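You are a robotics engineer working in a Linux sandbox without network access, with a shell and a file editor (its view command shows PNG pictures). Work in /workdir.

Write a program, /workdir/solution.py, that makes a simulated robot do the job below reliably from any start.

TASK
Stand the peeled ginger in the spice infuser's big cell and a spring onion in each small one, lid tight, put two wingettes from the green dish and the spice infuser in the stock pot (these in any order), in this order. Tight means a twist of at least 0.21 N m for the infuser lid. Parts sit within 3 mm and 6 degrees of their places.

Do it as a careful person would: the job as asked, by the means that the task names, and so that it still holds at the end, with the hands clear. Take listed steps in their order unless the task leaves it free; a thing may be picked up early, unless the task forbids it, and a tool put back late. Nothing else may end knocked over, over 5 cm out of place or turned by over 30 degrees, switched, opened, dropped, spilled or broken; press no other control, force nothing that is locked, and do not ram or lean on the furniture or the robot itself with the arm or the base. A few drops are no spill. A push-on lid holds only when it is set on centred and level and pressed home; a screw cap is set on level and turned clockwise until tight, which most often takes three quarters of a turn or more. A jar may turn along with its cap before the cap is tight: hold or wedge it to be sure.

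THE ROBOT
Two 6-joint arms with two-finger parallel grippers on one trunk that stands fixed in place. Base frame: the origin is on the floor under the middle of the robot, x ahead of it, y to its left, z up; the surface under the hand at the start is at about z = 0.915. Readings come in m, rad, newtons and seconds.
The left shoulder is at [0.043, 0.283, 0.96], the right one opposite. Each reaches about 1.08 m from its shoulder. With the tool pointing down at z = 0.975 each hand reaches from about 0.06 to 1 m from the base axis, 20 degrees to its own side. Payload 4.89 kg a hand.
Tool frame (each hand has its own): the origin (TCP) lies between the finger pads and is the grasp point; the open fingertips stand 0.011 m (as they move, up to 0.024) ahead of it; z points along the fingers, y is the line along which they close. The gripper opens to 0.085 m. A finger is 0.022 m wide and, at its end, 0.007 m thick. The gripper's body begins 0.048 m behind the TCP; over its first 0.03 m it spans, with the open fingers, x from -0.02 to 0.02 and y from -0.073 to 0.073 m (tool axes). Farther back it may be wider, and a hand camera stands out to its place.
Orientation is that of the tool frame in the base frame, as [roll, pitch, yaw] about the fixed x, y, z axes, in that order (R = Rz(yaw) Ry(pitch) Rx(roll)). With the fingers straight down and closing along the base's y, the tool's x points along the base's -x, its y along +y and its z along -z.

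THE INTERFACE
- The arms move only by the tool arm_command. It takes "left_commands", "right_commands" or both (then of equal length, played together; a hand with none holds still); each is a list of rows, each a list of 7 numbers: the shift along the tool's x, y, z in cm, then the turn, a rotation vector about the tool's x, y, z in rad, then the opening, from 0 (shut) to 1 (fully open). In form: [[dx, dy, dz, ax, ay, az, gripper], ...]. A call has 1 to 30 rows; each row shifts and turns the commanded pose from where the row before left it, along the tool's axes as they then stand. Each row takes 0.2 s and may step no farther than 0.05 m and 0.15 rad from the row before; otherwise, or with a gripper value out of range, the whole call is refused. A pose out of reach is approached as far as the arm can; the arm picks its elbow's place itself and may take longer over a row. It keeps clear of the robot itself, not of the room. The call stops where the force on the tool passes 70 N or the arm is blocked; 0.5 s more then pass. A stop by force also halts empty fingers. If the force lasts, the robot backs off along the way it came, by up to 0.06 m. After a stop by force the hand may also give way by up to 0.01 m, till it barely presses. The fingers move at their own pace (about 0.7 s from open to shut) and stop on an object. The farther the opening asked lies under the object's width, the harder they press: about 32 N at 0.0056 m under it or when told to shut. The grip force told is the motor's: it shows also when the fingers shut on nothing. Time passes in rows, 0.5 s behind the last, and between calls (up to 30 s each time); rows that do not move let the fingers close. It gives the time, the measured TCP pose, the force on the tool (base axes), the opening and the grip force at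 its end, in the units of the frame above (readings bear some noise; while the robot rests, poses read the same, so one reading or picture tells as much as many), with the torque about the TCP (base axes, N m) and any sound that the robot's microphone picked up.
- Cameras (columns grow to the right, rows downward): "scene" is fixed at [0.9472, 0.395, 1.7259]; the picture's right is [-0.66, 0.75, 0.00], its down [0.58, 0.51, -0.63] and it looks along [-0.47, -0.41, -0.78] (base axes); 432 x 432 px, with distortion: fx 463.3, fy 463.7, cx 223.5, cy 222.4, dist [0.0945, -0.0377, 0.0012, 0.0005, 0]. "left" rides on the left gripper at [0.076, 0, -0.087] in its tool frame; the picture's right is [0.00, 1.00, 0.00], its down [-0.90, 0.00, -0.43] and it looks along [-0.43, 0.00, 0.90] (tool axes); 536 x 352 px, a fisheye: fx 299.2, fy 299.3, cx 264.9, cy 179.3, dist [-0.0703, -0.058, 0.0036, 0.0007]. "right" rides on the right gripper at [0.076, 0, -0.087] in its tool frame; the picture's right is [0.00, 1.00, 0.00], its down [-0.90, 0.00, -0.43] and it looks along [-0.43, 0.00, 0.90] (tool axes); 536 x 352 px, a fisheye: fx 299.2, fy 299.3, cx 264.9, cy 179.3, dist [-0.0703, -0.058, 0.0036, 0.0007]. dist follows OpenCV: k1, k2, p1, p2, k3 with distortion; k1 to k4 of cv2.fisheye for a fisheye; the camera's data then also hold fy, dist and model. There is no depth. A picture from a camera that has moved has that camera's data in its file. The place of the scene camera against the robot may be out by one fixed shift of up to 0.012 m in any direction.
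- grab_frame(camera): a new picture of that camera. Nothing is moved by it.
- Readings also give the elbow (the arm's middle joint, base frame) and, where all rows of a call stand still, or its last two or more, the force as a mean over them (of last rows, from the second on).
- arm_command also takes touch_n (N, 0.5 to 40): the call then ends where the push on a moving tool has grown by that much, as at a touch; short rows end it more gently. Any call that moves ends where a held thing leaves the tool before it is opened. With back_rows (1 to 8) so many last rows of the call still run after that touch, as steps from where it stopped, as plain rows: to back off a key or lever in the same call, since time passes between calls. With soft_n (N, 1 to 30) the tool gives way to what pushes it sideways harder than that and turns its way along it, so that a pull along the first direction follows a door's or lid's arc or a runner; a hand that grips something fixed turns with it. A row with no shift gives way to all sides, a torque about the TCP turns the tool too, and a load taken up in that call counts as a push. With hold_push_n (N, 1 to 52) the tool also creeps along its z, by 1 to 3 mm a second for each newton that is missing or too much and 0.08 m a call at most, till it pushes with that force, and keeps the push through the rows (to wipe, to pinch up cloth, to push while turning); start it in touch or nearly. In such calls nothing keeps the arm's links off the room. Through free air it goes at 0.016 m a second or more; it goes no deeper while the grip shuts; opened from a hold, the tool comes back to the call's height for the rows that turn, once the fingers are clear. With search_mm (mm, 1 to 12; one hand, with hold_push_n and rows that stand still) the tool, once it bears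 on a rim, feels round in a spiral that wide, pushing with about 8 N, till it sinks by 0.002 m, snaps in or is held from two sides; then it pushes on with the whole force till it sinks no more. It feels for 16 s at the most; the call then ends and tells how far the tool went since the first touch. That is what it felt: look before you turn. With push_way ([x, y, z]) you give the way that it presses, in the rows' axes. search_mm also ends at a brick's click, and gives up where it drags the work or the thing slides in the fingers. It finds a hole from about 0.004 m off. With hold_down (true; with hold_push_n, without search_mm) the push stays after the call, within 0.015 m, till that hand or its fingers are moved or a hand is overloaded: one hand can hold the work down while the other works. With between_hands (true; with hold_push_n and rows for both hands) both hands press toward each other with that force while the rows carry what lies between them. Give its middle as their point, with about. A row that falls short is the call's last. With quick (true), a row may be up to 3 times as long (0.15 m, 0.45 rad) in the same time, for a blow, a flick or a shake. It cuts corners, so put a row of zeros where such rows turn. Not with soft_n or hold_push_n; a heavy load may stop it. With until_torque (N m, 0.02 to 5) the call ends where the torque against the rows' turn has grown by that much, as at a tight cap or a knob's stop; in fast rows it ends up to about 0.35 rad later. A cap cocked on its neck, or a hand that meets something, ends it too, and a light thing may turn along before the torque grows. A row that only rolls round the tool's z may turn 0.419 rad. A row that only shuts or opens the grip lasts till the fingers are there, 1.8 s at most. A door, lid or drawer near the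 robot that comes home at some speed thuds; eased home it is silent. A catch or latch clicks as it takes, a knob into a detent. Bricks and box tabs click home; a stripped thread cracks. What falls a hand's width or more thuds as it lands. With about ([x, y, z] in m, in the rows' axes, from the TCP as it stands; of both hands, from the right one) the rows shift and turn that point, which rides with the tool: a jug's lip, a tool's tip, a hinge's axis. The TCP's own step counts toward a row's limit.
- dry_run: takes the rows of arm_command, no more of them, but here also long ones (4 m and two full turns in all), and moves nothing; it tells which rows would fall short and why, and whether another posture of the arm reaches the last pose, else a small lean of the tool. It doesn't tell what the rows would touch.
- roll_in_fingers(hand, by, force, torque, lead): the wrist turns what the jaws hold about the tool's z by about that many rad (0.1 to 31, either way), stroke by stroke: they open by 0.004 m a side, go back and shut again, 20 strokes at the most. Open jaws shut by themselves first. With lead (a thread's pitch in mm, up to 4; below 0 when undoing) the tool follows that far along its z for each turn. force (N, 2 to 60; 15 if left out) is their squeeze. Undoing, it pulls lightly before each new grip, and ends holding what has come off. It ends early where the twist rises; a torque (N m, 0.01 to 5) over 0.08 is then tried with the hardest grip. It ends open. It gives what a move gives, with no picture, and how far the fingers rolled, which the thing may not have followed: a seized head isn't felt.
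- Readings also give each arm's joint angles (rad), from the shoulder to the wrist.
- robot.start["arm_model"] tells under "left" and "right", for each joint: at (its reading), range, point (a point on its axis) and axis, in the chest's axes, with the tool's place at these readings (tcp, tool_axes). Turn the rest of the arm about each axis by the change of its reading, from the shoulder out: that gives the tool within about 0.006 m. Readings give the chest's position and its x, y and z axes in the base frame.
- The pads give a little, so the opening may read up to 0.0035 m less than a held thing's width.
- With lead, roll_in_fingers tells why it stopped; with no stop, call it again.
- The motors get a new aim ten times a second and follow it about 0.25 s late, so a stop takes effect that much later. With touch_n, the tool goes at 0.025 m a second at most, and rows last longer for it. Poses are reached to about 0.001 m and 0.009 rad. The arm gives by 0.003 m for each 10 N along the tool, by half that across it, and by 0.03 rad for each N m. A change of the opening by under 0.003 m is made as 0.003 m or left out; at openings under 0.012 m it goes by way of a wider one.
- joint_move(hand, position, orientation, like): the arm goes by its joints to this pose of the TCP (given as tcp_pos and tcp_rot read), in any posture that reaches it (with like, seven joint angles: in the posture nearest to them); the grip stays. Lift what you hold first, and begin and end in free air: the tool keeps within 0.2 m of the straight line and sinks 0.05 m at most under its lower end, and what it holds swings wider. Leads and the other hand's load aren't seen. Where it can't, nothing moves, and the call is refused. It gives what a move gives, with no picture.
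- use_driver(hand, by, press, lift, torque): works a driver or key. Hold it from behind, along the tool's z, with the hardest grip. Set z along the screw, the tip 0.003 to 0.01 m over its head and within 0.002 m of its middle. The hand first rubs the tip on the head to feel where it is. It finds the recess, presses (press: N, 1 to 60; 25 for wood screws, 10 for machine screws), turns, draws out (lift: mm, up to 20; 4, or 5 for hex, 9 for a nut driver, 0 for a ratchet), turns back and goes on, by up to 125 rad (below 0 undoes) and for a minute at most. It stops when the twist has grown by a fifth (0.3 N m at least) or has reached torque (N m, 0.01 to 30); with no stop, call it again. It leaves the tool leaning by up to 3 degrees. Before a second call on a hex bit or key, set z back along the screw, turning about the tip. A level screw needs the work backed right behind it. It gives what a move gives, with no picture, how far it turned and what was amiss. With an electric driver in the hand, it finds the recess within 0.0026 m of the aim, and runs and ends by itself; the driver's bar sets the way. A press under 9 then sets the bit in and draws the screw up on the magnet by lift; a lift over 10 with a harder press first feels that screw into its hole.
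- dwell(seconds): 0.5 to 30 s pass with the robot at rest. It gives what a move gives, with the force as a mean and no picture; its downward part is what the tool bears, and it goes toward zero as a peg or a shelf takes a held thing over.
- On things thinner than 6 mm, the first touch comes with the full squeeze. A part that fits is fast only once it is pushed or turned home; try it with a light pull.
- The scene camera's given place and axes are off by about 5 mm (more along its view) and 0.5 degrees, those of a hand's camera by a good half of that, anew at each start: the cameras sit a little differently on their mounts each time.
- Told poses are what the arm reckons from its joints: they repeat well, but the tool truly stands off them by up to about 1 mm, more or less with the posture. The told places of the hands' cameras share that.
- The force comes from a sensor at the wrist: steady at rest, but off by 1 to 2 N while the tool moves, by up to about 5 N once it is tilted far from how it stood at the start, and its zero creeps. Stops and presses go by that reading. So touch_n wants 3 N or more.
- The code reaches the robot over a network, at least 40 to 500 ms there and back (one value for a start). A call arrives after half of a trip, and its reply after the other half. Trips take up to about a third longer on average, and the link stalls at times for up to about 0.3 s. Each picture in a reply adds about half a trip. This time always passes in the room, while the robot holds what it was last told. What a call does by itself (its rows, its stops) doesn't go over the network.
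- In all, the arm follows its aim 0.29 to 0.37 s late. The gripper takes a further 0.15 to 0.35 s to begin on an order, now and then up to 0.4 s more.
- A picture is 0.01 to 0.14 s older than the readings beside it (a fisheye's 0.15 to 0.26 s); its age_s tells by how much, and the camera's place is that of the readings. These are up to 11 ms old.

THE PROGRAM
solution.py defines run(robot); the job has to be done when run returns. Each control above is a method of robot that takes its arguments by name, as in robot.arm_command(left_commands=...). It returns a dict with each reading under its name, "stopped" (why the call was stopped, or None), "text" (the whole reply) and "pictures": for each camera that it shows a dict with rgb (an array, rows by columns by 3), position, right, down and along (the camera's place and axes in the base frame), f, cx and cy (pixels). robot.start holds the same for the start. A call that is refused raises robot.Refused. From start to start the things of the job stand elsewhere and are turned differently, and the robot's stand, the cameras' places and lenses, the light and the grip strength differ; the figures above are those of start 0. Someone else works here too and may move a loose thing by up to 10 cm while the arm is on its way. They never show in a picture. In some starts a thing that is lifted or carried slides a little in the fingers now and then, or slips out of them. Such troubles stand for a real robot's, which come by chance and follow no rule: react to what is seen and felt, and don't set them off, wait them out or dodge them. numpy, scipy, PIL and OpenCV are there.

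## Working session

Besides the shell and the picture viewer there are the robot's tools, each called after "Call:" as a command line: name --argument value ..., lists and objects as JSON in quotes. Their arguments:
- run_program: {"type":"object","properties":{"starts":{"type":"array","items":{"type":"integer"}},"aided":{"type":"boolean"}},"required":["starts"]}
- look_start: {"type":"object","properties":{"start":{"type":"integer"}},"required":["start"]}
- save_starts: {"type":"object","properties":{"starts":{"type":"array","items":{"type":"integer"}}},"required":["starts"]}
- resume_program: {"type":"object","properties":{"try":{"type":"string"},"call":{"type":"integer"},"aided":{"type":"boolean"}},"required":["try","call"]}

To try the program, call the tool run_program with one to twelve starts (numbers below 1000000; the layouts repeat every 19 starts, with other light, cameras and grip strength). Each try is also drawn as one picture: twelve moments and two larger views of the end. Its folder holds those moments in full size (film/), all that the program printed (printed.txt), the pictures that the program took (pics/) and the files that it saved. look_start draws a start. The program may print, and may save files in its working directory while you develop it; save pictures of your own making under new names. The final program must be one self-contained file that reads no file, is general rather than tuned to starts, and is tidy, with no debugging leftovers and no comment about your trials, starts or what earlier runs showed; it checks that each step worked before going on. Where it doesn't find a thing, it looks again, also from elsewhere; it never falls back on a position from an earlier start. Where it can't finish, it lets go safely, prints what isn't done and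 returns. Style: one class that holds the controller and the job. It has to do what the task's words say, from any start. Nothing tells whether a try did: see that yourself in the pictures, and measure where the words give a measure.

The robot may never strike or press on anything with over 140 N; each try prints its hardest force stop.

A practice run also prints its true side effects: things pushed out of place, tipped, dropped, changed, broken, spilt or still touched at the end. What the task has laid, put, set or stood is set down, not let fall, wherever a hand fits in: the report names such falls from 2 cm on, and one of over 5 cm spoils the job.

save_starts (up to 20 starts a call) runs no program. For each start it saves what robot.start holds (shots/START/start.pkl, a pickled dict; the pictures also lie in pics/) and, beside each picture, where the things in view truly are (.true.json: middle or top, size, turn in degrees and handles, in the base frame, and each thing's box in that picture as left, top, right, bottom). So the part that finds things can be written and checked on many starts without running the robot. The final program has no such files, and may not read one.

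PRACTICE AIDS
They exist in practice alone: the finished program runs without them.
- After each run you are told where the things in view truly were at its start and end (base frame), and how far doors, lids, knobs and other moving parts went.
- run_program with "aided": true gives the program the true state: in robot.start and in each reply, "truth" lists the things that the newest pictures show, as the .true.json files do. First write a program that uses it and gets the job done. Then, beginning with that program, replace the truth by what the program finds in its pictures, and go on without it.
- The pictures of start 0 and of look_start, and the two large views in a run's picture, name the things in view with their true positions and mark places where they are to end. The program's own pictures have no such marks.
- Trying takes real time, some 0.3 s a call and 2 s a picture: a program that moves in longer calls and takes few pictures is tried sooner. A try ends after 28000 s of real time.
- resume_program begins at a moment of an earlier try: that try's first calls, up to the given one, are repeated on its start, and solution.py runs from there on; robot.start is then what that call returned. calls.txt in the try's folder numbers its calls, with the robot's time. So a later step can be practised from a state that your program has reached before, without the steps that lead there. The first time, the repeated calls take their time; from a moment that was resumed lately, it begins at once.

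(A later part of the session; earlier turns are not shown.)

```bash
cd /workdir && cat dev/p1_head.py
```

```text
"""Fill the spice infuser, screw its lid tight, and put it and two wingettes in the stock pot.

The left hand works at the board and the dish. The right hand holds the infuser
against the final twist and serves the pot. Lengths are in m, angles in rad.
"""
from itertools import chain, combinations, product
from types import SimpleNamespace as Record

import cv2
import numpy as np
from scipy import ndimage
from scipy.optimize import least_squares, minimize
from scipy.spatial.transform import Rotation

HANDS = ('left', 'right')
OTHER = {'left': 'right', 'right': 'left'}
PARKED = {'left': np.array([0.36, 0.4, 1.16]), 'right': np.array([0.36, -0.4, 1.16])}
WIDE_OPEN = 0.085
FULL_STRETCH = 0.805
ARM_GIVE = 0.0003  # per newton along the tool
HAND_CAMERA = np.array([0.076, 0.0, -0.087])
UP = np.array([0.0, 0.0, 1.0])
WORK_AREA = (0.65, 0.12)  # the middle of the counter within reach

# Heights in the base frame.
COUNTER = 0.915
BOARD = COUNTER + 0.008
DISH_FLOOR = COUNTER + 0.005
DIVIDERS = COUNTER + 0.053
RIM = COUNTER + 0.059
LID_LOOSE = COUNTER + 0.054
LID_TIGHT = COUNTER + 0.051
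POT_FLOOR = COUNTER + 0.005
POT_RIM = COUNTER + 0.175
CANISTER_TOP = COUNTER + 0.151
CRUISE = COUNTER + 0.135

# Each loose thing: its half widths, its height, and how far over its foot the fingertips grip.
SHAPES = {
    'ginger': Record(radii=(0.008, 0.015), height=0.049, pinch=0.034),
    'onion': Record(radii=(0.0065, 0.0065), height=0.049, pinch=0.034),
    'lid': Record(radii=(0.03, 0.03), height=0.028, pinch=0.0155),
    'infuser': Record(radii=(0.027, 0.027), height=0.06, pinch=0.036),
    'closed infuser': Record(radii=(0.03, 0.03), height=0.079, pinch=0.067),
    'wingette': Record(radii=(0.038, 0.017), height=0.022, pinch=0.003),
}
PIECES = ('ginger', 'onion')
LID_RADIUS, SKIRT_HEIGHT, KNOB_RADIUS = 0.03, 0.0115, 0.011
POT_INSIDE, POT_OUTSIDE = 0.11, 0.13

# What goes in each cell, its bearing from the middle small cell, its distance from the axis.
CELLS = [Record(kind='ginger', bearing=np.pi, out=0.0118)]
CELLS += [Record(kind='onion', bearing=turn * np.pi / 3, out=0.0164) for turn in (-1, 0, 1)]

# The sides of the two flat things, and the height at which their outlines show.
SLABS = {'board': (0.13, 0.18, BOARD), 'dish': (0.125, 0.135, DISH_FLOOR + 0.004)}

# The counter's colour as (warm, tint), by which the cameras' white balance is set.
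COUNTER_COLOUR = (0.28, 0.12)

# The twist in N m that the lid has to bear: the 0.21 asked for, with a margin for the sensor.
TIGHT = 0.33


# ---------------------------------------------------------------- geometry

def at(xy, z):
    return np.array([xy[0], xy[1], z], float)


def heading(angle):
    return np.array([np.cos(angle), np.sin(angle)]).T


def bearing(vector):
    return np.arctan2(vector[1], vector[0])


def gap(a, b):
    return float(np.hypot(a[0] - b[0], a[1] - b[1]))


def wrap(angle, period=2 * np.pi):
    return (angle + period / 2) % period - period / 2


def turned(vector):
    return cv2.Rodrigues(np.array(vector, float))[0]


def turn_between(first, second):
    return Rotation.from_matrix(first.T @ second).as_rotvec()


def all_round(count):
    return np.arange(count) * 2 * np.pi / count


def circle(radius, z=0.0, count=48):
    return np.c_[heading(all_round(count)) * radius, np.full(count, z)]


def grid(centre, z, half, step):
    """Points of a level square; rows run along x and columns along y."""
    ticks = np.arange(-round(half / step), round(half / step) + 1) * step
    x, y = np.meshgrid(centre[0] + ticks, centre[1] + ticks, indexing='ij')
    return np.stack([x, y, np.full_like(x, z)], -1)


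def spots(centre, half, step):
    return grid(centre, 0, half, step)[..., :2].reshape(-1, 2)


def outline(kind, count=32):
    """The lower and upper edge of a thing in its own frame, whose origin is its foot."""
    shape = SHAPES[kind]
    return np.vstack([circle(np.array(shape.radii), z, count) for z in (0, shape.height)])


def make_thing(kind, foot, axes, **more):
    """A loose thing in a pose. Seen from above, it lies within radius of the line xy +- spine."""
    points = foot + outline(kind) @ axes.T
    xy = points.mean(0)[:2]
    ways = np.linalg.svd(points[:, :2] - xy, full_matrices=False)[2]
    long, wide = ((points[:, :2] - xy) @ ways.T).max(0)
    return Record(kind=kind, foot=foot, axes=axes, yaw=bearing(axes[:, 0]), xy=xy,
                  tilt=np.arccos(np.clip(axes[2, 2], -1, 1)), top=points[:, 2].max(),
                  radius=wide, spine=ways[0] * (long - wide),
                  knob_up=kind in ('lid', 'closed infuser'), **more)


def upended(thing):
    """The same thing with its head taken for its foot."""
    head = thing.foot + thing.axes[:, 2] * SHAPES[thing.kind].height
    return make_thing(thing.kind, head, thing.axes * [1, -1, -1])


def outside(thing, points):
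    """How far the points lie outside the thing, as seen from above."""
    offsets = points[..., :2] - thing.xy
    along = np.clip(offsets @ thing.spine / (thing.spine @ thing.spine + 1e-9), -1, 1)
    return np.linalg.norm(offsets - along[..., None] * thing.spine, axis=-1) - thing.radius


def cell_place(infuser, cell):
    return infuser.xy + heading(infuser.yaw + cell.bearing) * cell.out


# ---------------------------------------------------------------- hands and arms

def tool_axes(yaw, lean=(0.0, 0.0)):
    """Fingers down, the camera looking toward yaw, the fingertips swung toward lean."""
    return turned([lean[1], -lean[0], 0]) @ turned(UP * yaw) * [-1, 1, -1]


def yaw_and_lean(axes):
    z = axes[:, 2]
    lean = heading(bearing(z)) * np.arctan2(np.hypot(z[0], z[1]), -z[2])
    return bearing(-turned([-lean[1], lean[0], 0]) @ axes[:, 0]), lean


def fingertip(opening):
    """How far the fingertips stand ahead of the TCP."""
    return np.sqrt(0.0572 ** 2 - (opening / 2 - 0.0062) ** 2) - 0.0332


def posture(hand, position, axes):
    """The arm's azimuth, its stretch, its last joint's roll, and where its wrist joints are."""
    side = 1 if hand == 'left' else -1
    shoulder = np.array([0.06, 0.42 * side, 0.96])
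    wrist = position - 0.242 * axes[:, 2] - shoulder
    azimuth = bearing(wrist) + side * np.arcsin(0.134 / max(np.hypot(*wrist[:2]), 0.14))
    across = at(heading(azimuth + np.pi / 2), 0)
    roll = np.arctan2(-across @ axes[:, 0], across @ axes[:, 1])
    joints = wrist + axes[:, :2] @ heading(roll) * 0.1 + np.outer([0, 0.067, 0.134], side * across)
    return Record(azimuth=azimuth, stretch=np.linalg.norm(joints[-1]), roll=roll,
                  joints=shoulder + joints)


def reaches(hand, position, axes):
    arm = posture(hand, position, axes)
    return 0.22 < arm.stretch < FULL_STRETCH and abs(arm.roll) < 2.9


def within_reach(hand, position, axes):
    """The position, drawn toward the shoulder if the arm does not stretch that far."""
    for _ in range(3):
        arm = posture(hand, position, axes)
        excess = max(arm.stretch + 0.002 - FULL_STRETCH, 0)
        position = position - at(heading(arm.azimuth), 0) * 1.2 * excess
    return position


def path(hand, start, end, step):
    """Poses along a straight line, the wrist rolling the way round that its joint allows.

    A load that is upright at both ends stays upright all the way.
    """
    ends = []
    for position, axes in (start, end):
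        arm = posture(hand, position, axes)
        yaw, lean = yaw_and_lean(axes)
        rolled = arm.azimuth + arm.roll
        ends.append(np.r_[position, rolled + wrap(yaw - rolled), lean])
    change = ends[1] - ends[0]
    turn = abs(change[3]) + np.hypot(*change[4:])
    rows = np.linspace(*ends, int(max(np.linalg.norm(change[:3]) / step, turn / 0.14)) + 2)[1:]
    if np.allclose(start[1][2], end[1][2], atol=0.02):
        return [(x[:3], turned(UP * (x[3] - ends[1][3])) @ end[1]) for x in rows]
    return [(x[:3], tool_axes(x[3], x[4:])) for x in rows]


def hand_balls(opening):
    """The hand as balls (x, y, z, radius) in the tool frame."""
    tip = fingertip(opening)
    balls = [(0, 0, z, 0.044) for z in (-0.11, -0.15, -0.19, -0.24)]
    balls += [(0, 0, -0.07, 0.025), (0.083, 0, -0.1, 0.028), (0.055, 0, -0.12, 0.02)]
    balls += [(*point, 0.012) for point in circle(0.038, -0.087, 10)]
    for side in (-1, 1):
        balls += [(x, side * (opening / 2 + 0.004), tip - back, 0.005)
                  for x in (-0.007, 0.007) for back in (0.004, 0.018, 0.032)]
        balls += [(0, side * (opening / 2 + 0.01), tip - 0.052, 0.017),
                  (0, side * (0.033 + 0.27 * opening), -0.042, 0.019),
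                  (0, side * 0.052, -0.066, 0.022), (0, side * 0.026, -0.07, 0.025)]
    return np.array(balls)


def loaded_balls(load):
    points = load.foot + outline(load.kind, 16) @ load.axes.T
    return np.vstack([hand_balls(load.width + 0.012), np.c_[points, np.zeros(32)]])


def clearances(hand, balls, position, axes, things):
    """The gaps that hand and wrist keep from the parked hand and each thing; the pot is hollow."""
    points = np.vstack([position + balls[:, :3] @ axes.T, posture(hand, position, axes).joints])
    radii = np.r_[balls[:, 3], [0.05] * 3]
    gaps = [(np.linalg.norm((points - PARKED[OTHER[hand]])[:, :2], axis=1) - radii).min() - 0.1]
    for thing in things:
        out = outside(thing, points)
        if thing.kind == 'pot':
            out = np.maximum(out, POT_INSIDE - POT_OUTSIDE - out)
        over = points[:, 2] - thing.top
        apart = np.where((out > 0) & (over > 0), np.hypot(out, over), np.maximum(out, over))
        gaps.append((apart - radii).min())
    return np.array(gaps)


def best_option(hand, options, things):
    """The cheapest of the options whose positions the arm reaches with room to spare."""
    best, least = None, np.inf
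    for option in sorted(options, key=lambda option: option.cost):
        if option.cost >= least:
            break
        gaps = 1.0
        for position in option.positions:
            gaps = np.minimum(gaps, clearances(hand, option.balls, position, option.axes, things))
            cost = option.cost + 4 * np.exp(-gaps / 0.006).sum()
            if gaps.min() < 0 or cost >= least or not reaches(hand, position, option.axes):
                break
        else:
            best, least = option, cost
    return best


def grasp_of(thing, yaw, lean, cost=0.0):
    """The grip with this yaw and lean in the thing's frame, and a place to look at it from."""
    shape = SHAPES[thing.kind]
    width = 2 * (KNOB_RADIUS if thing.knob_up else np.linalg.norm(shape.radii * heading(yaw)[::-1]))
    opening = width + (0.016 if thing.kind == 'wingette' else 0.024)
    axes = thing.axes @ tool_axes(yaw, lean)
    position = thing.foot + thing.axes[:, 2] * shape.pinch - axes[:, 2] * fingertip(width)
    corner = 0.011 * abs(axes[2, 0]) + width / 2 * abs(axes[2, 1])
    position[2] += corner + 0.002 - shape.radii[0] if thing.tilt > 1 else 0.6 * corner
    lookout = at(position - 0.02 * axes[:, 0], thing.top + min(0.025 + shape.height, 0.06))
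    return Record(thing=thing, positions=[position, lookout], axes=axes, width=width,
                  opening=opening, balls=hand_balls(opening), cost=cost)


def grasps(thing):
    """Ways to grip a thing.

    One that has toppled is gripped at a slant, to be stood up again. Where there is no room
    for that, it is gripped from straight above, to be laid down somewhere else first.
    """
    if thing.tilt > 1:
        ways = [thing] if thing.kind == 'onion' else [thing, upended(thing)]
        return ([grasp_of(way, 0.0, (np.pi / 4, 0.0)) for way in ways]
                + [grasp_of(thing, yaw, (np.pi / 2, 0.0), cost=0.7) for yaw in (0, np.pi)])
    if thing.kind == 'lid' and not thing.knob_up:
        return [grasp_of(thing, yaw, -np.pi / 4 * heading(yaw)) for yaw in all_round(24)]
    leans = np.arange(-7, 8) / 10 if thing.kind == 'closed infuser' else np.arange(-5, 6) / 10
    if thing.kind == 'wingette':
        ways = product((0, np.pi), product(leans, 0.4 * leans))
    else:
        yaws = (-np.pi / 2, np.pi / 2) if thing.kind == 'ginger' else all_round(24)
        ways = [(yaw, lean * heading(yaw)) for yaw, lean in product(yaws, leans)]
    return [grasp_of(thing, yaw, lean, cost=6 * np.hypot(*lean)) for yaw, lean in ways]


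def load_of(grasp):
    """What the hand holds after that grasp, with its foot and its axes in the tool frame."""
    thing = grasp.thing
    return Record(kind=thing.kind, width=grasp.width, axes=grasp.axes.T @ thing.axes,
                  foot=(thing.foot - grasp.positions[0]) @ grasp.axes)


def placing(load, foot, pose):
    """The tool's position and axes that bring the load's foot there and its axes to that pose."""
    axes = pose @ load.axes.T
    return foot - axes @ load.foot, axes


def pot_options(pot, load, axes, heap, standing=None, tried=()):
    """The best places in the pot for the load with the hand in these axes, but for those tried.

    The infuser wants bare floor; a wingette wants a low spot near the middle, clear of the
    standing infuser. An option's positions lead from the floor up past the meat and over the rim.
    """
    balls, foot, pose = loaded_balls(load), axes @ load.foot, axes @ load.axes
    radii = np.array(SHAPES[load.kind].radii)
    sole = np.vstack([circle(radii * share, count=16) for share in (0.45, 0.75, 0.9)]) @ pose.T
    z = POT_FLOOR - foot[2] - sole[:, 2].min()
    parts = balls[:, :3] @ axes.T + at(-foot, z)
    inside = parts[:, 2] < POT_RIM + 0.01
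    places = spots(pot.xy, 0.072, 0.003)
    out = np.linalg.norm(places[:, None] + parts[inside, :2] - pot.xy, axis=2) + balls[inside, 3]
    places = places[out.max(1) < POT_INSIDE - 0.003]
    if standing:
        low = parts[:, 2] - 0.7 * balls[:, 3] < standing.top
        apart = outside(standing, places[:, None] + parts[low, :2]) - balls[low, 3]
        places = places[apart.min(1) > 0.003]
    for xy in tried:
        places = places[np.linalg.norm(places - xy, axis=1) > 0.012]
    if load.kind == 'wingette':
        fingers = np.array(list(product((-0.011, 0.011), (-0.026, 0.026), [0]))) @ pose.T
        meat = heap(places[:, None] + np.vstack([sole, *[fingers] * 2])[:, :2])
        costs = (14 * np.cbrt((meat ** 3).mean(1)) + 4 * np.hypot(*pose[:2, 2])
                 + 150 * np.maximum(np.linalg.norm(places - pot.xy, axis=1) - 0.025, 0))
    else:
        meat = heap(places[:, None] + sole[:, :2])
        costs = 60 * np.sqrt(meat).mean(1) + 6 * np.hypot(*axes[:2, 2])
    for k in np.argsort(costs)[:30:10]:
        bottom = at(places[k] - foot[:2], z)
        top = at(bottom[:2] - 0.3 * (places[k] - pot.xy), z + POT_RIM + 0.022 - POT_FLOOR)
        way_out = np.linspace(bottom + UP * 0.06, within_reach('right', top, axes), 5)
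        yield Record(positions=[bottom, *way_out], axes=axes, balls=balls, cost=costs[k],
                     xy=places[k])
```

```bash
cd /workdir && cat dev/p2_vision.py
```

```text
# ---------------------------------------------------------------- cameras

def mounted(view, mount):
    """The view with its camera shifted and turned by mount, in the camera's own axes."""
    return Record(**{**vars(view), 'origin': view.origin + view.axes @ mount[:3],
                     'axes': view.axes @ turned(mount[3:])})


def make_view(picture, tuning, tool=None):
    """A picture with its camera, its colour measures and the pixels that no finger hides."""
    axes = np.array([picture[name] for name in ('right', 'down', 'along')]).T
    colour = cv2.GaussianBlur(np.asarray(picture['rgb'], np.float32), (0, 0), 0.7)
    red, green, blue = np.log(colour + 4).transpose(2, 0, 1)
    view = Record(origin=np.array(picture['position'], float),
                  axes=Rotation.from_matrix(axes).as_matrix(),
                  matrix=np.array([[picture['f'], 0, picture['cx']],
                                   [0, picture['fy'], picture['cy']], [0, 0, 1]], float),
                  dist=np.array(picture['dist'], float), fisheye=picture['model'] == 'fisheye',
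                  light=np.log(colour.mean(2) + 8), warm=red - green - tuning.cast[0],
                  tint=2 * green - red - blue - tuning.cast[1], tool=tool)
    view = mounted(view, tuning.mount)
    rows, columns = np.indices(red.shape)
    view.clear = np.float32(np.hypot(columns - picture['cx'], rows - picture['cy'])
                            < 0.85 * picture['f'])
    if tool is not None:
        tip, half = fingertip(tool.opening), tool.opening / 2
        boxes = [((-0.013, 0.013), (half - 0.001, half + 0.01), (tip + 0.001, tip - 0.05)),
                 ((-0.02, 0.02), (half - 0.004, half + 0.04), (tip - 0.036, -0.05)),
                 ((-0.02, 0.02), (0, 0.078), (-0.04, -0.075))]
        for box, side in product(boxes, (-1, 1)):
            corners = np.array(list(product(*box))) * [1, side, 1]
            pixels = project(view, tool.position + corners @ tool.axes.T)
            cv2.fillConvexPoly(view.clear, cv2.convexHull(np.int32(pixels.round())), 0)
    return view


def project(view, points):
    x, y, z = np.moveaxis((points - view.origin) @ view.axes, -1, 0)
    k = view.dist
    if view.fisheye:
        radius = np.hypot(x, y) + 1e-12
        angle = np.minimum(np.arctan2(radius, z), 1.2)
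        scale = angle * np.polyval([*k[::-1], 1], angle ** 2) / radius
        u, v = x * scale, y * scale
    else:
        x, y = x / z, y / z
        square = np.minimum(x * x + y * y, 1.0)
        scale = np.polyval([k[4], k[1], k[0], 1], square)
        u = x * scale + 2 * k[2] * x * y + k[3] * (square + 2 * x * x)
        v = y * scale + 2 * k[3] * x * y + k[2] * (square + 2 * y * y)
    return np.stack([u, v], -1) * np.diag(view.matrix)[:2] + view.matrix[:2, 2]


def on_plane(view, pixels, z):
    undistort = cv2.fisheye.undistortPoints if view.fisheye else cv2.undistortPoints
    flat = undistort(np.array(pixels, float).reshape(-1, 1, 2), view.matrix, view.dist)[:, 0]
    rays = np.c_[flat, np.ones(len(flat))] @ view.axes.T
    return view.origin + rays * (z - view.origin[2]) / np.minimum(rays[:, 2:], -0.05)


def sample(image, pixels):
    flat = pixels.reshape(-1, 2)
    values = ndimage.map_coordinates(np.asarray(image, np.float32), flat.T[::-1], order=1)
    return values.reshape(pixels.shape[:-1])


def hides(thing, view, xy):
    """Whether that tall thing stands on the place, or between it and the camera."""
    sight = np.linspace(at(xy, BOARD), view.origin, 40)
    return any(gap(point, thing.xy) < thing.radius for point in sight if point[2] < thing.top)


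def grain_matches(views, centre, reach):
    """Pixel pairs at which two views show the same patch of the counter's grain."""
    step, half = 0.0008, 16
    points = grid(centre, COUNTER, 0.14, step)
    grains, usable, matches = [], [], []
    for view in views:
        pixels = project(view, points)
        light = sample(view.light, pixels)
        grain = cv2.GaussianBlur(light, (0, 0), 0.8) - cv2.GaussianBlur(light, (0, 0), 5)
        grains.append(np.clip(grain, -0.15, 0.15))
        usable.append(ndimage.minimum_filter(sample(view.clear, pixels), 2 * half + 9) > 0.9)
    wide = half + reach
    ticks = range(wide, len(points) - wide, 20)
    for i, j in combinations(range(len(views)), 2):
        first, second = [], []
        for r, c in product(ticks, ticks):
            if not (usable[i][r, c] and usable[j][r, c]):
                continue
            fit = cv2.matchTemplate(grains[j][r - wide:r + wide + 1, c - wide:c + wide + 1],
                                    grains[i][r - half:r + half + 1, c - half:c + half + 1],
                                    cv2.TM_CCOEFF_NORMED)
            u, v = np.unravel_index(fit.argmax(), fit.shape)
            if fit[u, v] > 0.55 and 0 < min(u, v) and max(u, v) < 2 * reach:
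                fine = [(a - b) / (2 * (a + b - 2 * m) - 1e-9)
                        for a, m, b in (fit[u - 1:u + 2, v], fit[u, v - 1:v + 2])]
                first.append(points[r, c])
                second.append(points[r, c] + at(np.add([u, v], fine) - reach, 0) * step)
        if first:
            matches.append((i, project(views[i], np.array(first)),
                            j, project(views[j], np.array(second))))
    return matches


def find_mount(views, centre):
    """How a hand camera truly sits: the correction that makes its views of the counter agree."""
    def misfit(mount):
        moved = [mounted(view, mount) for view in views]
        apart = [on_plane(moved[i], a, COUNTER) - on_plane(moved[j], b, COUNTER)
                 for i, a, j, b in matches]
        return np.r_[np.concatenate(apart)[:, :2].ravel(), np.repeat(mount, 100) * 0.03]

    mount = np.zeros(6)
    for reach, scale in ((22, 0.0015), (4, 0.0003)):
        matches = grain_matches([mounted(view, mount) for view in views], centre, reach)
        if sum(len(match[1]) for match in matches) < 60:
            return None
        fit = least_squares(misfit, mount, loss='cauchy', f_scale=scale, x_scale=0.003, gtol=None)
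        mount = fit.x
    return mount if np.median(np.abs(fit.fun)) < 0.0006 else None


# ---------------------------------------------------------------- finding things by colour

def find_cast(view, points):
    """By how much the camera's colours are off, going by points that mostly show the counter."""
    pixels = project(view, points)
    pixels = pixels[sample(view.clear, pixels) > 0.9]
    return np.median([sample(view.warm, pixels), sample(view.tint, pixels)], 1) - COUNTER_COLOUR


def colour_of(view, kind):
    """A picture that is positive where the view has the colour of that kind of thing."""
    warm, tint = view.warm, view.tint
    bright = view.light - np.percentile(view.light[view.clear > 0], 30)
    tests = {'onion': (tint - warm - 0.3, 0.2 - warm, tint + 2.4 * warm),
             'ginger': (tint - 0.38, warm - 0.2),
             'dish': (tint - 0.3, 0.1 - warm, 0.7 - tint - 2 * warm),
             'board': (bright - 0.75, 0.3 - tint, 0.38 - warm),
             'steel': (bright - 0.4, 0.4 - np.abs(tint)),
             'canister': (warm - 0.75, -0.3 - tint),
             'wingette': (bright - 0.45, warm - 0.4 * tint)}
    return np.min(tests[kind], 0)


def colour_share(views, kind, points):
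    """For each point, the share of the views that show it and have that colour there."""
    seen, hits = 0.0, 0.0
    for view in views:
        pixels = project(view, points)
        seen = seen + sample(view.clear, pixels)
        hits = hits + sample(view.clear * (colour_of(view, kind) > 0), pixels)
    return hits / np.maximum(seen, 1)


def find_slab(view, kind):
    """The board or the dish, as a rectangle of its colour and size: its middle and its corners."""
    def fit(yaw):
        axes = turned(UP * yaw)[:2, :2]
        out = (np.abs(offsets @ axes) - halves).max(-1)
        inner, outer = (np.abs(out - margin) < 0.003 for margin in (-0.004, 0.004))
        scores = cv2.filter2D(share, -1, np.float32(inner / inner.sum() - outer / outer.sum()))
        xy = points.reshape(-1, 3)[scores.argmax(), :2]
        corners = xy + halves * [[1, 1], [-1, 1], [-1, -1], [1, -1]] @ axes.T
        return Record(xy=xy, corners=np.float32(corners), score=scores.max())

    step, (*sides, z) = 0.002, SLABS[kind]
    halves, offsets = np.array(sides) / 2, grid((0, 0), 0, 0.124, step)[..., :2]
    points = grid(WORK_AREA, z, 0.48, step)
    share = np.float32(colour_share([view], kind, points))
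    slab = max(map(fit, all_round(90) / 2), key=lambda slab: slab.score)
    return slab if slab.score > 0.42 else None


def inset(slab, xy):
    """How far the point lies inside the slab's edge."""
    return cv2.pointPolygonTest(slab.corners, (float(xy[0]), float(xy[1])), True)


def find_canister(views, near):
    """The tall red salt canister, which the hands have to keep clear of."""
    layers = np.array([grid(near, z, 0.3, 0.004) for z in np.linspace(BOARD, CANISTER_TOP, 8)])
    share = ndimage.gaussian_filter(colour_share(views, 'canister', layers).mean(0), 5)
    best = np.unravel_index(share.argmax(), share.shape)
    if share[best] < 0.3:
        return None
    return Record(kind='canister', xy=layers[0][best][:2], spine=np.zeros(2), radius=0.048,
                  top=CANISTER_TOP)


def blobs(view, kind, strictness):
    """Whole patches of that colour, each with its middle and its extent in 32 directions."""
    score = np.minimum(colour_of(view, kind) - strictness, view.clear - 0.1)
    mask = cv2.morphologyEx(np.uint8(cv2.resize(score, None, fx=2, fy=2) > 0), cv2.MORPH_OPEN,
                            cv2.getStructuringElement(cv2.MORPH_ELLIPSE, (7, 7)))
    ways = circle(1, count=32)[:, :2]
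    well_clear = ndimage.minimum_filter(view.clear, 3, mode='constant')
    for edge in cv2.findContours(mask, cv2.RETR_EXTERNAL, cv2.CHAIN_APPROX_NONE)[0]:
        pixels = edge[:, 0] / 2 - 0.25
        if cv2.contourArea(edge) > 120 and sample(well_clear, pixels).min() > 0.5:
            yield Record(middle=pixels.mean(0), ways=ways, extent=(pixels @ ways.T).max(0))


def outline_misfit(view, blob, points):
    """By how many pixels the points stand out over the blob, in each direction."""
    return (project(view, points) @ blob.ways.T).max(0) - blob.extent


def fit_piece(view, blob, kind, tilt, yaw, ground):
    """The piece with that tilt whose outline comes nearest to the blob's."""
    def pose(x):
        axes = turned(UP * x[2]) @ turned([0, tilt, 0])
        return at(x, level) - axes[:, 2] * shape.height / 2, axes

    def misfit(x):
        foot, axes = pose(x)
        return np.r_[outline_misfit(view, blob, foot + edges @ axes.T) + x[3], 2 * x[3]]

    shape, edges = SHAPES[kind], outline(kind)
    rise = shape.radii[0] if tilt else shape.height / 2
    level = ground(on_plane(view, blob.middle, BOARD + rise)[0]) + rise
    middle = on_plane(view, blob.middle, level)[0]
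    fit = least_squares(misfit, [*middle[:2], yaw, 0], loss='soft_l1', max_nfev=25,
                        x_scale=[0.001, 0.001, 0.1, 1])
    pixel = np.linalg.norm(middle - view.origin) / view.matrix[0, 0]
    return make_thing(kind, *pose([*fit.x[:2], wrap(fit.x[2], np.pi)]),
                      misfit=pixel * np.sqrt(np.mean(fit.fun ** 2)))


def find_pieces(view, kind, ground):
    """Pieces of ginger or onion, standing or lying; ground(xy) is the height under them.

    Ever stricter tests of colour part a piece from its mirror image in the steel.
    """
    pieces = []
    for blob in (blob for level in (0, 0.12, 0.24, 0.36) for blob in blobs(view, kind, level)):
        middles = [at(piece.xy, (piece.foot[2] + piece.top) / 2) for piece in pieces]
        if any(gap(on_plane(view, blob.middle, middle[2])[0], middle) < 0.02 for middle in middles):
            continue
        piece = min((fit_piece(view, blob, kind, tilt, yaw, ground)
                     for tilt, yaw in product((0, np.pi / 2), (0.0, 1.0, 2.0))),
                    key=lambda piece: piece.misfit * (1 + piece.tilt / 3))
        if piece.misfit < 0.0016:
            ends = piece.foot + np.outer([0.1, 0.9], piece.axes[:, 2]) * SHAPES[kind].height
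            foot, head = sample(view.tint, project(view, ends))
            pieces.append(upended(piece) if piece.tilt > 1 and foot > head else piece)
    return pieces


def find_foot(view, load):
    """Where the foot of a held piece truly is in the tool frame, by its edge against the counter."""
    def shade_at(margin):
        ring = circle(np.add(SHAPES[load.kind].radii, margin)) @ load.axes.T
        points = view.tool.position + (feet[:, None] + ring[ring[:, 0] > 0]) @ view.tool.axes.T
        return sample(shade, project(view, points)).mean(1)

    shade = np.minimum(view.tint, 0.6) + view.light / 2
    feet = load.foot + np.outer(np.linspace(-0.01, 0.01, 81), [1, 0, 0])
    edge = shade_at(-0.0012) - shade_at(0.0012)
    return feet[edge.argmax()] if edge.max() > 0.12 else None


def find_wingettes(view, near, half, ground):
    """Wingettes round a place, the most wingette-like first."""
    step, (long, wide) = 0.001, SHAPES['wingette'].radii
    points = grid(near, ground(near) + SHAPES['wingette'].height / 2, half + 0.05, step)
    redness = np.interp(sample(2 * view.warm + view.tint, project(view, points)), [0.4, 1.1], [0, 1])
    flesh = np.float32(redness * colour_share([view], 'wingette', points))
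    offsets = grid((0, 0), 0, 0.052, step)[..., :2]
    yaws = np.radians(np.arange(-90, 90, 4))
    scores = []
    for yaw in yaws:
        along, across = offsets @ heading(yaw), offsets @ heading(yaw + np.pi / 2)
        body = np.abs(along / long) ** 2.4 + np.abs(across / wide) ** 2.4 < 1
        halo = (np.hypot(along / (long + 0.012), across / (wide + 0.012)) < 1) & ~body
        scores.append(cv2.filter2D(flesh, -1, np.float32(body / body.sum() - halo / halo.sum())))
    best_yaws = yaws[np.argmax(scores, 0)]
    return [make_thing('wingette', at(points[spot], ground(points[spot])),
                       turned(UP * best_yaws[spot]), score=score)
            for spot, score in peaks(np.max(scores, 0), 25, 0.2 + half / 2)
            if gap(points[spot], near) < half]


def heap_in_pot(view, pot):
    """A function that tells, from 0 to 1, how much meat shows at points in the pot."""
    step, half = 0.002, 0.13
    points = grid(pot.xy, POT_FLOOR + 0.025, half, step)
    pixels = project(view, points)
    meat = ndimage.gaussian_filter(sample(view.light + 2 * view.warm - view.tint / 2, pixels), 1)
    inside = np.linalg.norm(points[..., :2] - pot.xy, axis=-1) < 0.105
    heap = np.interp(meat, np.percentile(meat[inside], [45, 95]), [0, 1]) * inside
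    return lambda places: sample(heap, (places[..., 1::-1] - pot.xy[::-1] + half) / step)


# ---------------------------------------------------------------- finding things by their edges

def peaks(score, apart, least):
    """Local maxima over least with their scores, the highest first."""
    tops = np.argwhere((score == ndimage.maximum_filter(score, 2 * apart + 1)) & (score > least))
    return sorted(((tuple(top), score[tuple(top)]) for top in tops), key=lambda peak: -peak[1])


def ring_places(views, near, half, z, inner, outer, step):
    """Middles of level rings whose edges lie between two radii, the clearest first."""
    points = grid(near, z, half + outer, step)
    offsets = grid((0, 0), 0, outer + step, step)
    radius = np.hypot(offsets[..., 0], offsets[..., 1])
    twice = 2 * np.arctan2(offsets[..., 1], offsets[..., 0])
    band = (radius >= inner) & (radius <= outer)
    total = 0.0
    for view in views:
        pixels = project(view, points)
        dx, dy = np.gradient(cv2.GaussianBlur(sample(view.light, pixels), (0, 0), 0.7))
        weight = ndimage.minimum_filter(sample(view.clear, pixels), 5) / (dx ** 2 + dy ** 2 + 0.002)
        score = sum(cv2.filter2D(part * weight, -1, np.float32(wave * band / band.sum()),
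                                 borderType=cv2.BORDER_CONSTANT)
                    for part, wave in ((dx ** 2 - dy ** 2, np.cos(twice)),
                                       (2 * dx * dy, np.sin(twice))))
        slack = 2 * round((0.003 if view.fisheye else 0.015) / step) + 1
        total = total + 0.8 * ndimage.maximum_filter(score, slack) + 0.2 * score
    return [points[spot][:2] for spot, _ in peaks(total, round(0.015 / step), 0.1)]


def contrast(view, points, others):
    """How much lighter points are than others, between -1 and 1, and 0 where hidden."""
    first, second = project(view, points), project(view, others)
    shown = sample(view.clear, first) * sample(view.clear, second) > 0.99
    return np.tanh((sample(view.light, first) - sample(view.light, second)) / 0.3) * shown


def climb(score, guess, steps):
    """The nearby maximum of score and its value."""
    simplex = np.vstack([guess, guess + np.diag(steps)])
    fit = minimize(lambda x: -score(x), guess, method='Nelder-Mead',
                   options={'initial_simplex': simplex, 'xatol': 1e-4, 'fatol': 1e-4})
    return fit.x, -fit.fun


def spokes(hub, angles, aside=0.0):
    """Points along the tops of dividers at those angles, or along lines beside them."""
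    ways = np.stack([np.cos(angles), np.sin(angles), 0 * angles], -1)[..., None, :]
    return (at(hub, DIVIDERS) + ways * np.linspace(0.005, 0.021, 17)[:, None]
            + np.cross(UP, ways) * aside)


def divider_score(view, hub, yaws):
    """How clearly the dividers show as light lines, for each of these yaws of the infuser."""
    angles = np.add.outer(yaws, np.radians([-90, -30, 30, 90]))
    left, right = (contrast(view, spokes(hub, angles), spokes(hub, angles, aside))
                   for aside in (0.0017, -0.0017))
    return (np.minimum(left, right) + left + right).mean((-1, -2)) / 3


def big_cell_bearing(view, hub, yaw):
    """The dividers look much alike after a sixth of a turn; find the half that has none."""
    angles = yaw + all_round(6) + np.pi / 6
    light = np.array([sample(view.light, project(view, spokes(hub, angles, aside)))
                      for aside in np.linspace(-0.0028, 0.0028, 9)])
    edges = np.abs(np.median(np.diff(light, 2, axis=0), -1)).sum(0)
    plain = 2 * colour_share([view], 'ginger', spokes(hub, angles)).mean(-1) - np.log(edges + 0.03)
    return wrap(angles[np.argmax(plain + np.roll(plain, 1))] - np.pi / 6)


def fit_infuser(view, guess):
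    """The open infuser by its rim and dividers; yaw points to the middle small cell."""
    def rim_score(x):
        crest = at(x, RIM) + circle(0.0255, count=72)
        return np.mean([contrast(view, crest, at(x, RIM) + circle(radius, count=72))
                        for radius in (0.0231, 0.0279)])

    centre, rim = climb(rim_score, max(spots(guess, 0.003, 0.0015), key=rim_score), [0.001] * 2)
    yaws, hubs = np.radians(np.arange(-180, 180, 2)), spots(centre, 0.0014, 0.0007)
    scores = np.array([divider_score(view, hub, yaws) for hub in hubs])
    hub, yaw = np.unravel_index(scores.argmax(), scores.shape)
    x, dividers = climb(lambda x: divider_score(view, x, x[2]), np.r_[hubs[hub], yaws[yaw]],
                        [0.0005, 0.0005, 0.02])
    axes = turned(UP * (big_cell_bearing(view, x, x[2]) + np.pi))
    return make_thing('infuser', at((centre + x[:2]) / 2, COUNTER), axes, rim=rim, dividers=dividers)


def find_infuser(view, near, half):
    places = ring_places([view], near, half, RIM, 0.023, 0.028, 0.0008)[:3]
    fits = (fit_infuser(view, xy) for xy in places)
    return next((fit for fit in fits if fit.rim > 0.3 and fit.dividers > 0.15), None)


def cell_content(view, infuser, cell):
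    """Where the top of the piece in that cell is, and how far it is turned; or None."""
    def edge(x, margin):
        ring = circle(0.93 * np.array(SHAPES[cell.kind].radii) + margin)
        return at(x, DIVIDERS) + ring @ turned(UP * (infuser.yaw + x[2])).T

    def score(x):
        inner, outer = (sample(shade, project(view, edge(x, margin))) for margin in (-0.001, 0.001))
        return np.tanh(inner - outer).mean()

    shade = view.light + view.tint
    starts = product(spots(cell_place(infuser, cell), 0.003, 0.0015), (0.0, -0.15, 0.15))
    x, value = climb(score, max((at(*start) for start in starts), key=score), [0.001, 0.001, 0.05])
    if value < 0.2 or colour_share([view], cell.kind, edge(x, -0.003)).mean() < 0.6:
        return None
    return Record(xy=x[:2], turn=x[2], score=value)


def rim_clearness(view, middle, radius):
    """How much clearer edges show across that level circle than along it."""
    rim, out = middle + circle(radius, count=72), circle(0.0008, count=72)
    across, along = (np.mean(np.abs(contrast(view, rim - way, rim + way)) ** 0.7)
                     for way in (out, np.roll(out, 18, 0)))
    return across - 0.7 * along


def fit_lid(view, guess, floor, knob_up):
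    """The lid by the rim of its skirt, and by its knob or, upside down, the skirt's inner edge."""
    def score(xy):
        return (0.65 * rim_clearness(view, at(xy, rim), LID_RADIUS)
                + 0.35 * rim_clearness(view, at(xy, top), inner))

    top = floor + SHAPES['lid'].height - 0.001
    rim, inner = (floor + SKIRT_HEIGHT, KNOB_RADIUS) if knob_up else (top, LID_RADIUS - 0.0023)
    starts = spots(on_plane(view, project(view, guess), rim)[0], 0.003, 0.001)
    xy, value = climb(score, max(starts, key=score), [0.001] * 2)
    lid = make_thing('lid', at(xy, floor), np.eye(3), score=value)
    lid.knob_up = knob_up
    return lid


def find_lid(view, near, half, floor, steel=0.3):
    """The lid at about that height; at least that share of it has to look like steel."""
    z = floor + SKIRT_HEIGHT
    face = np.vstack([circle(radius) for radius in (0.015, 0.021, 0.026)])
    fits = [fit_lid(view, at(xy, z), floor, knob_up)
            for xy in ring_places([view], near, half, z, 0.028, 0.033, 0.0008)[:3]
            if colour_share([view], 'steel', at(xy, z) + face).mean() > steel
            for knob_up in (True, False)]
    fits = [lid for lid in fits if lid.score > (0.27 if lid.knob_up else 0.5)]
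    return max(fits, key=lambda lid: lid.score + 0.17 * lid.knob_up, default=None)


def find_pot(view, near, half):
    """The stock pot by its rim, whose light and dark bands run truly round its middle."""
    def rim_score(xy):
        pixels = project(view, at(xy, POT_RIM) + rings)
        steps = np.diff(sample(shade, pixels), axis=0)
        edges = np.tanh(steps / 0.1) * sample(view.clear, pixels).min(0)
        return edges.mean(1).std() + np.abs(edges).mean(1).std()

    shade = view.light + view.warm
    rings = np.array([circle(radius, count=90) for radius in np.arange(0.104, 0.134, 0.0015)])
    fits = [climb(rim_score, max(spots(xy, 0.01, 0.002), key=rim_score), [0.001] * 2)
            for xy in ring_places([view], near, half, POT_RIM, 0.111, 0.128, 0.002)[:2]]
    xy, score = max(fits, key=lambda fit: fit[1], default=(None, 0))
    if score < 0.19:
        return None
    return Record(kind='pot', xy=xy, spine=np.zeros(2), radius=POT_OUTSIDE, top=POT_RIM, score=score)
```

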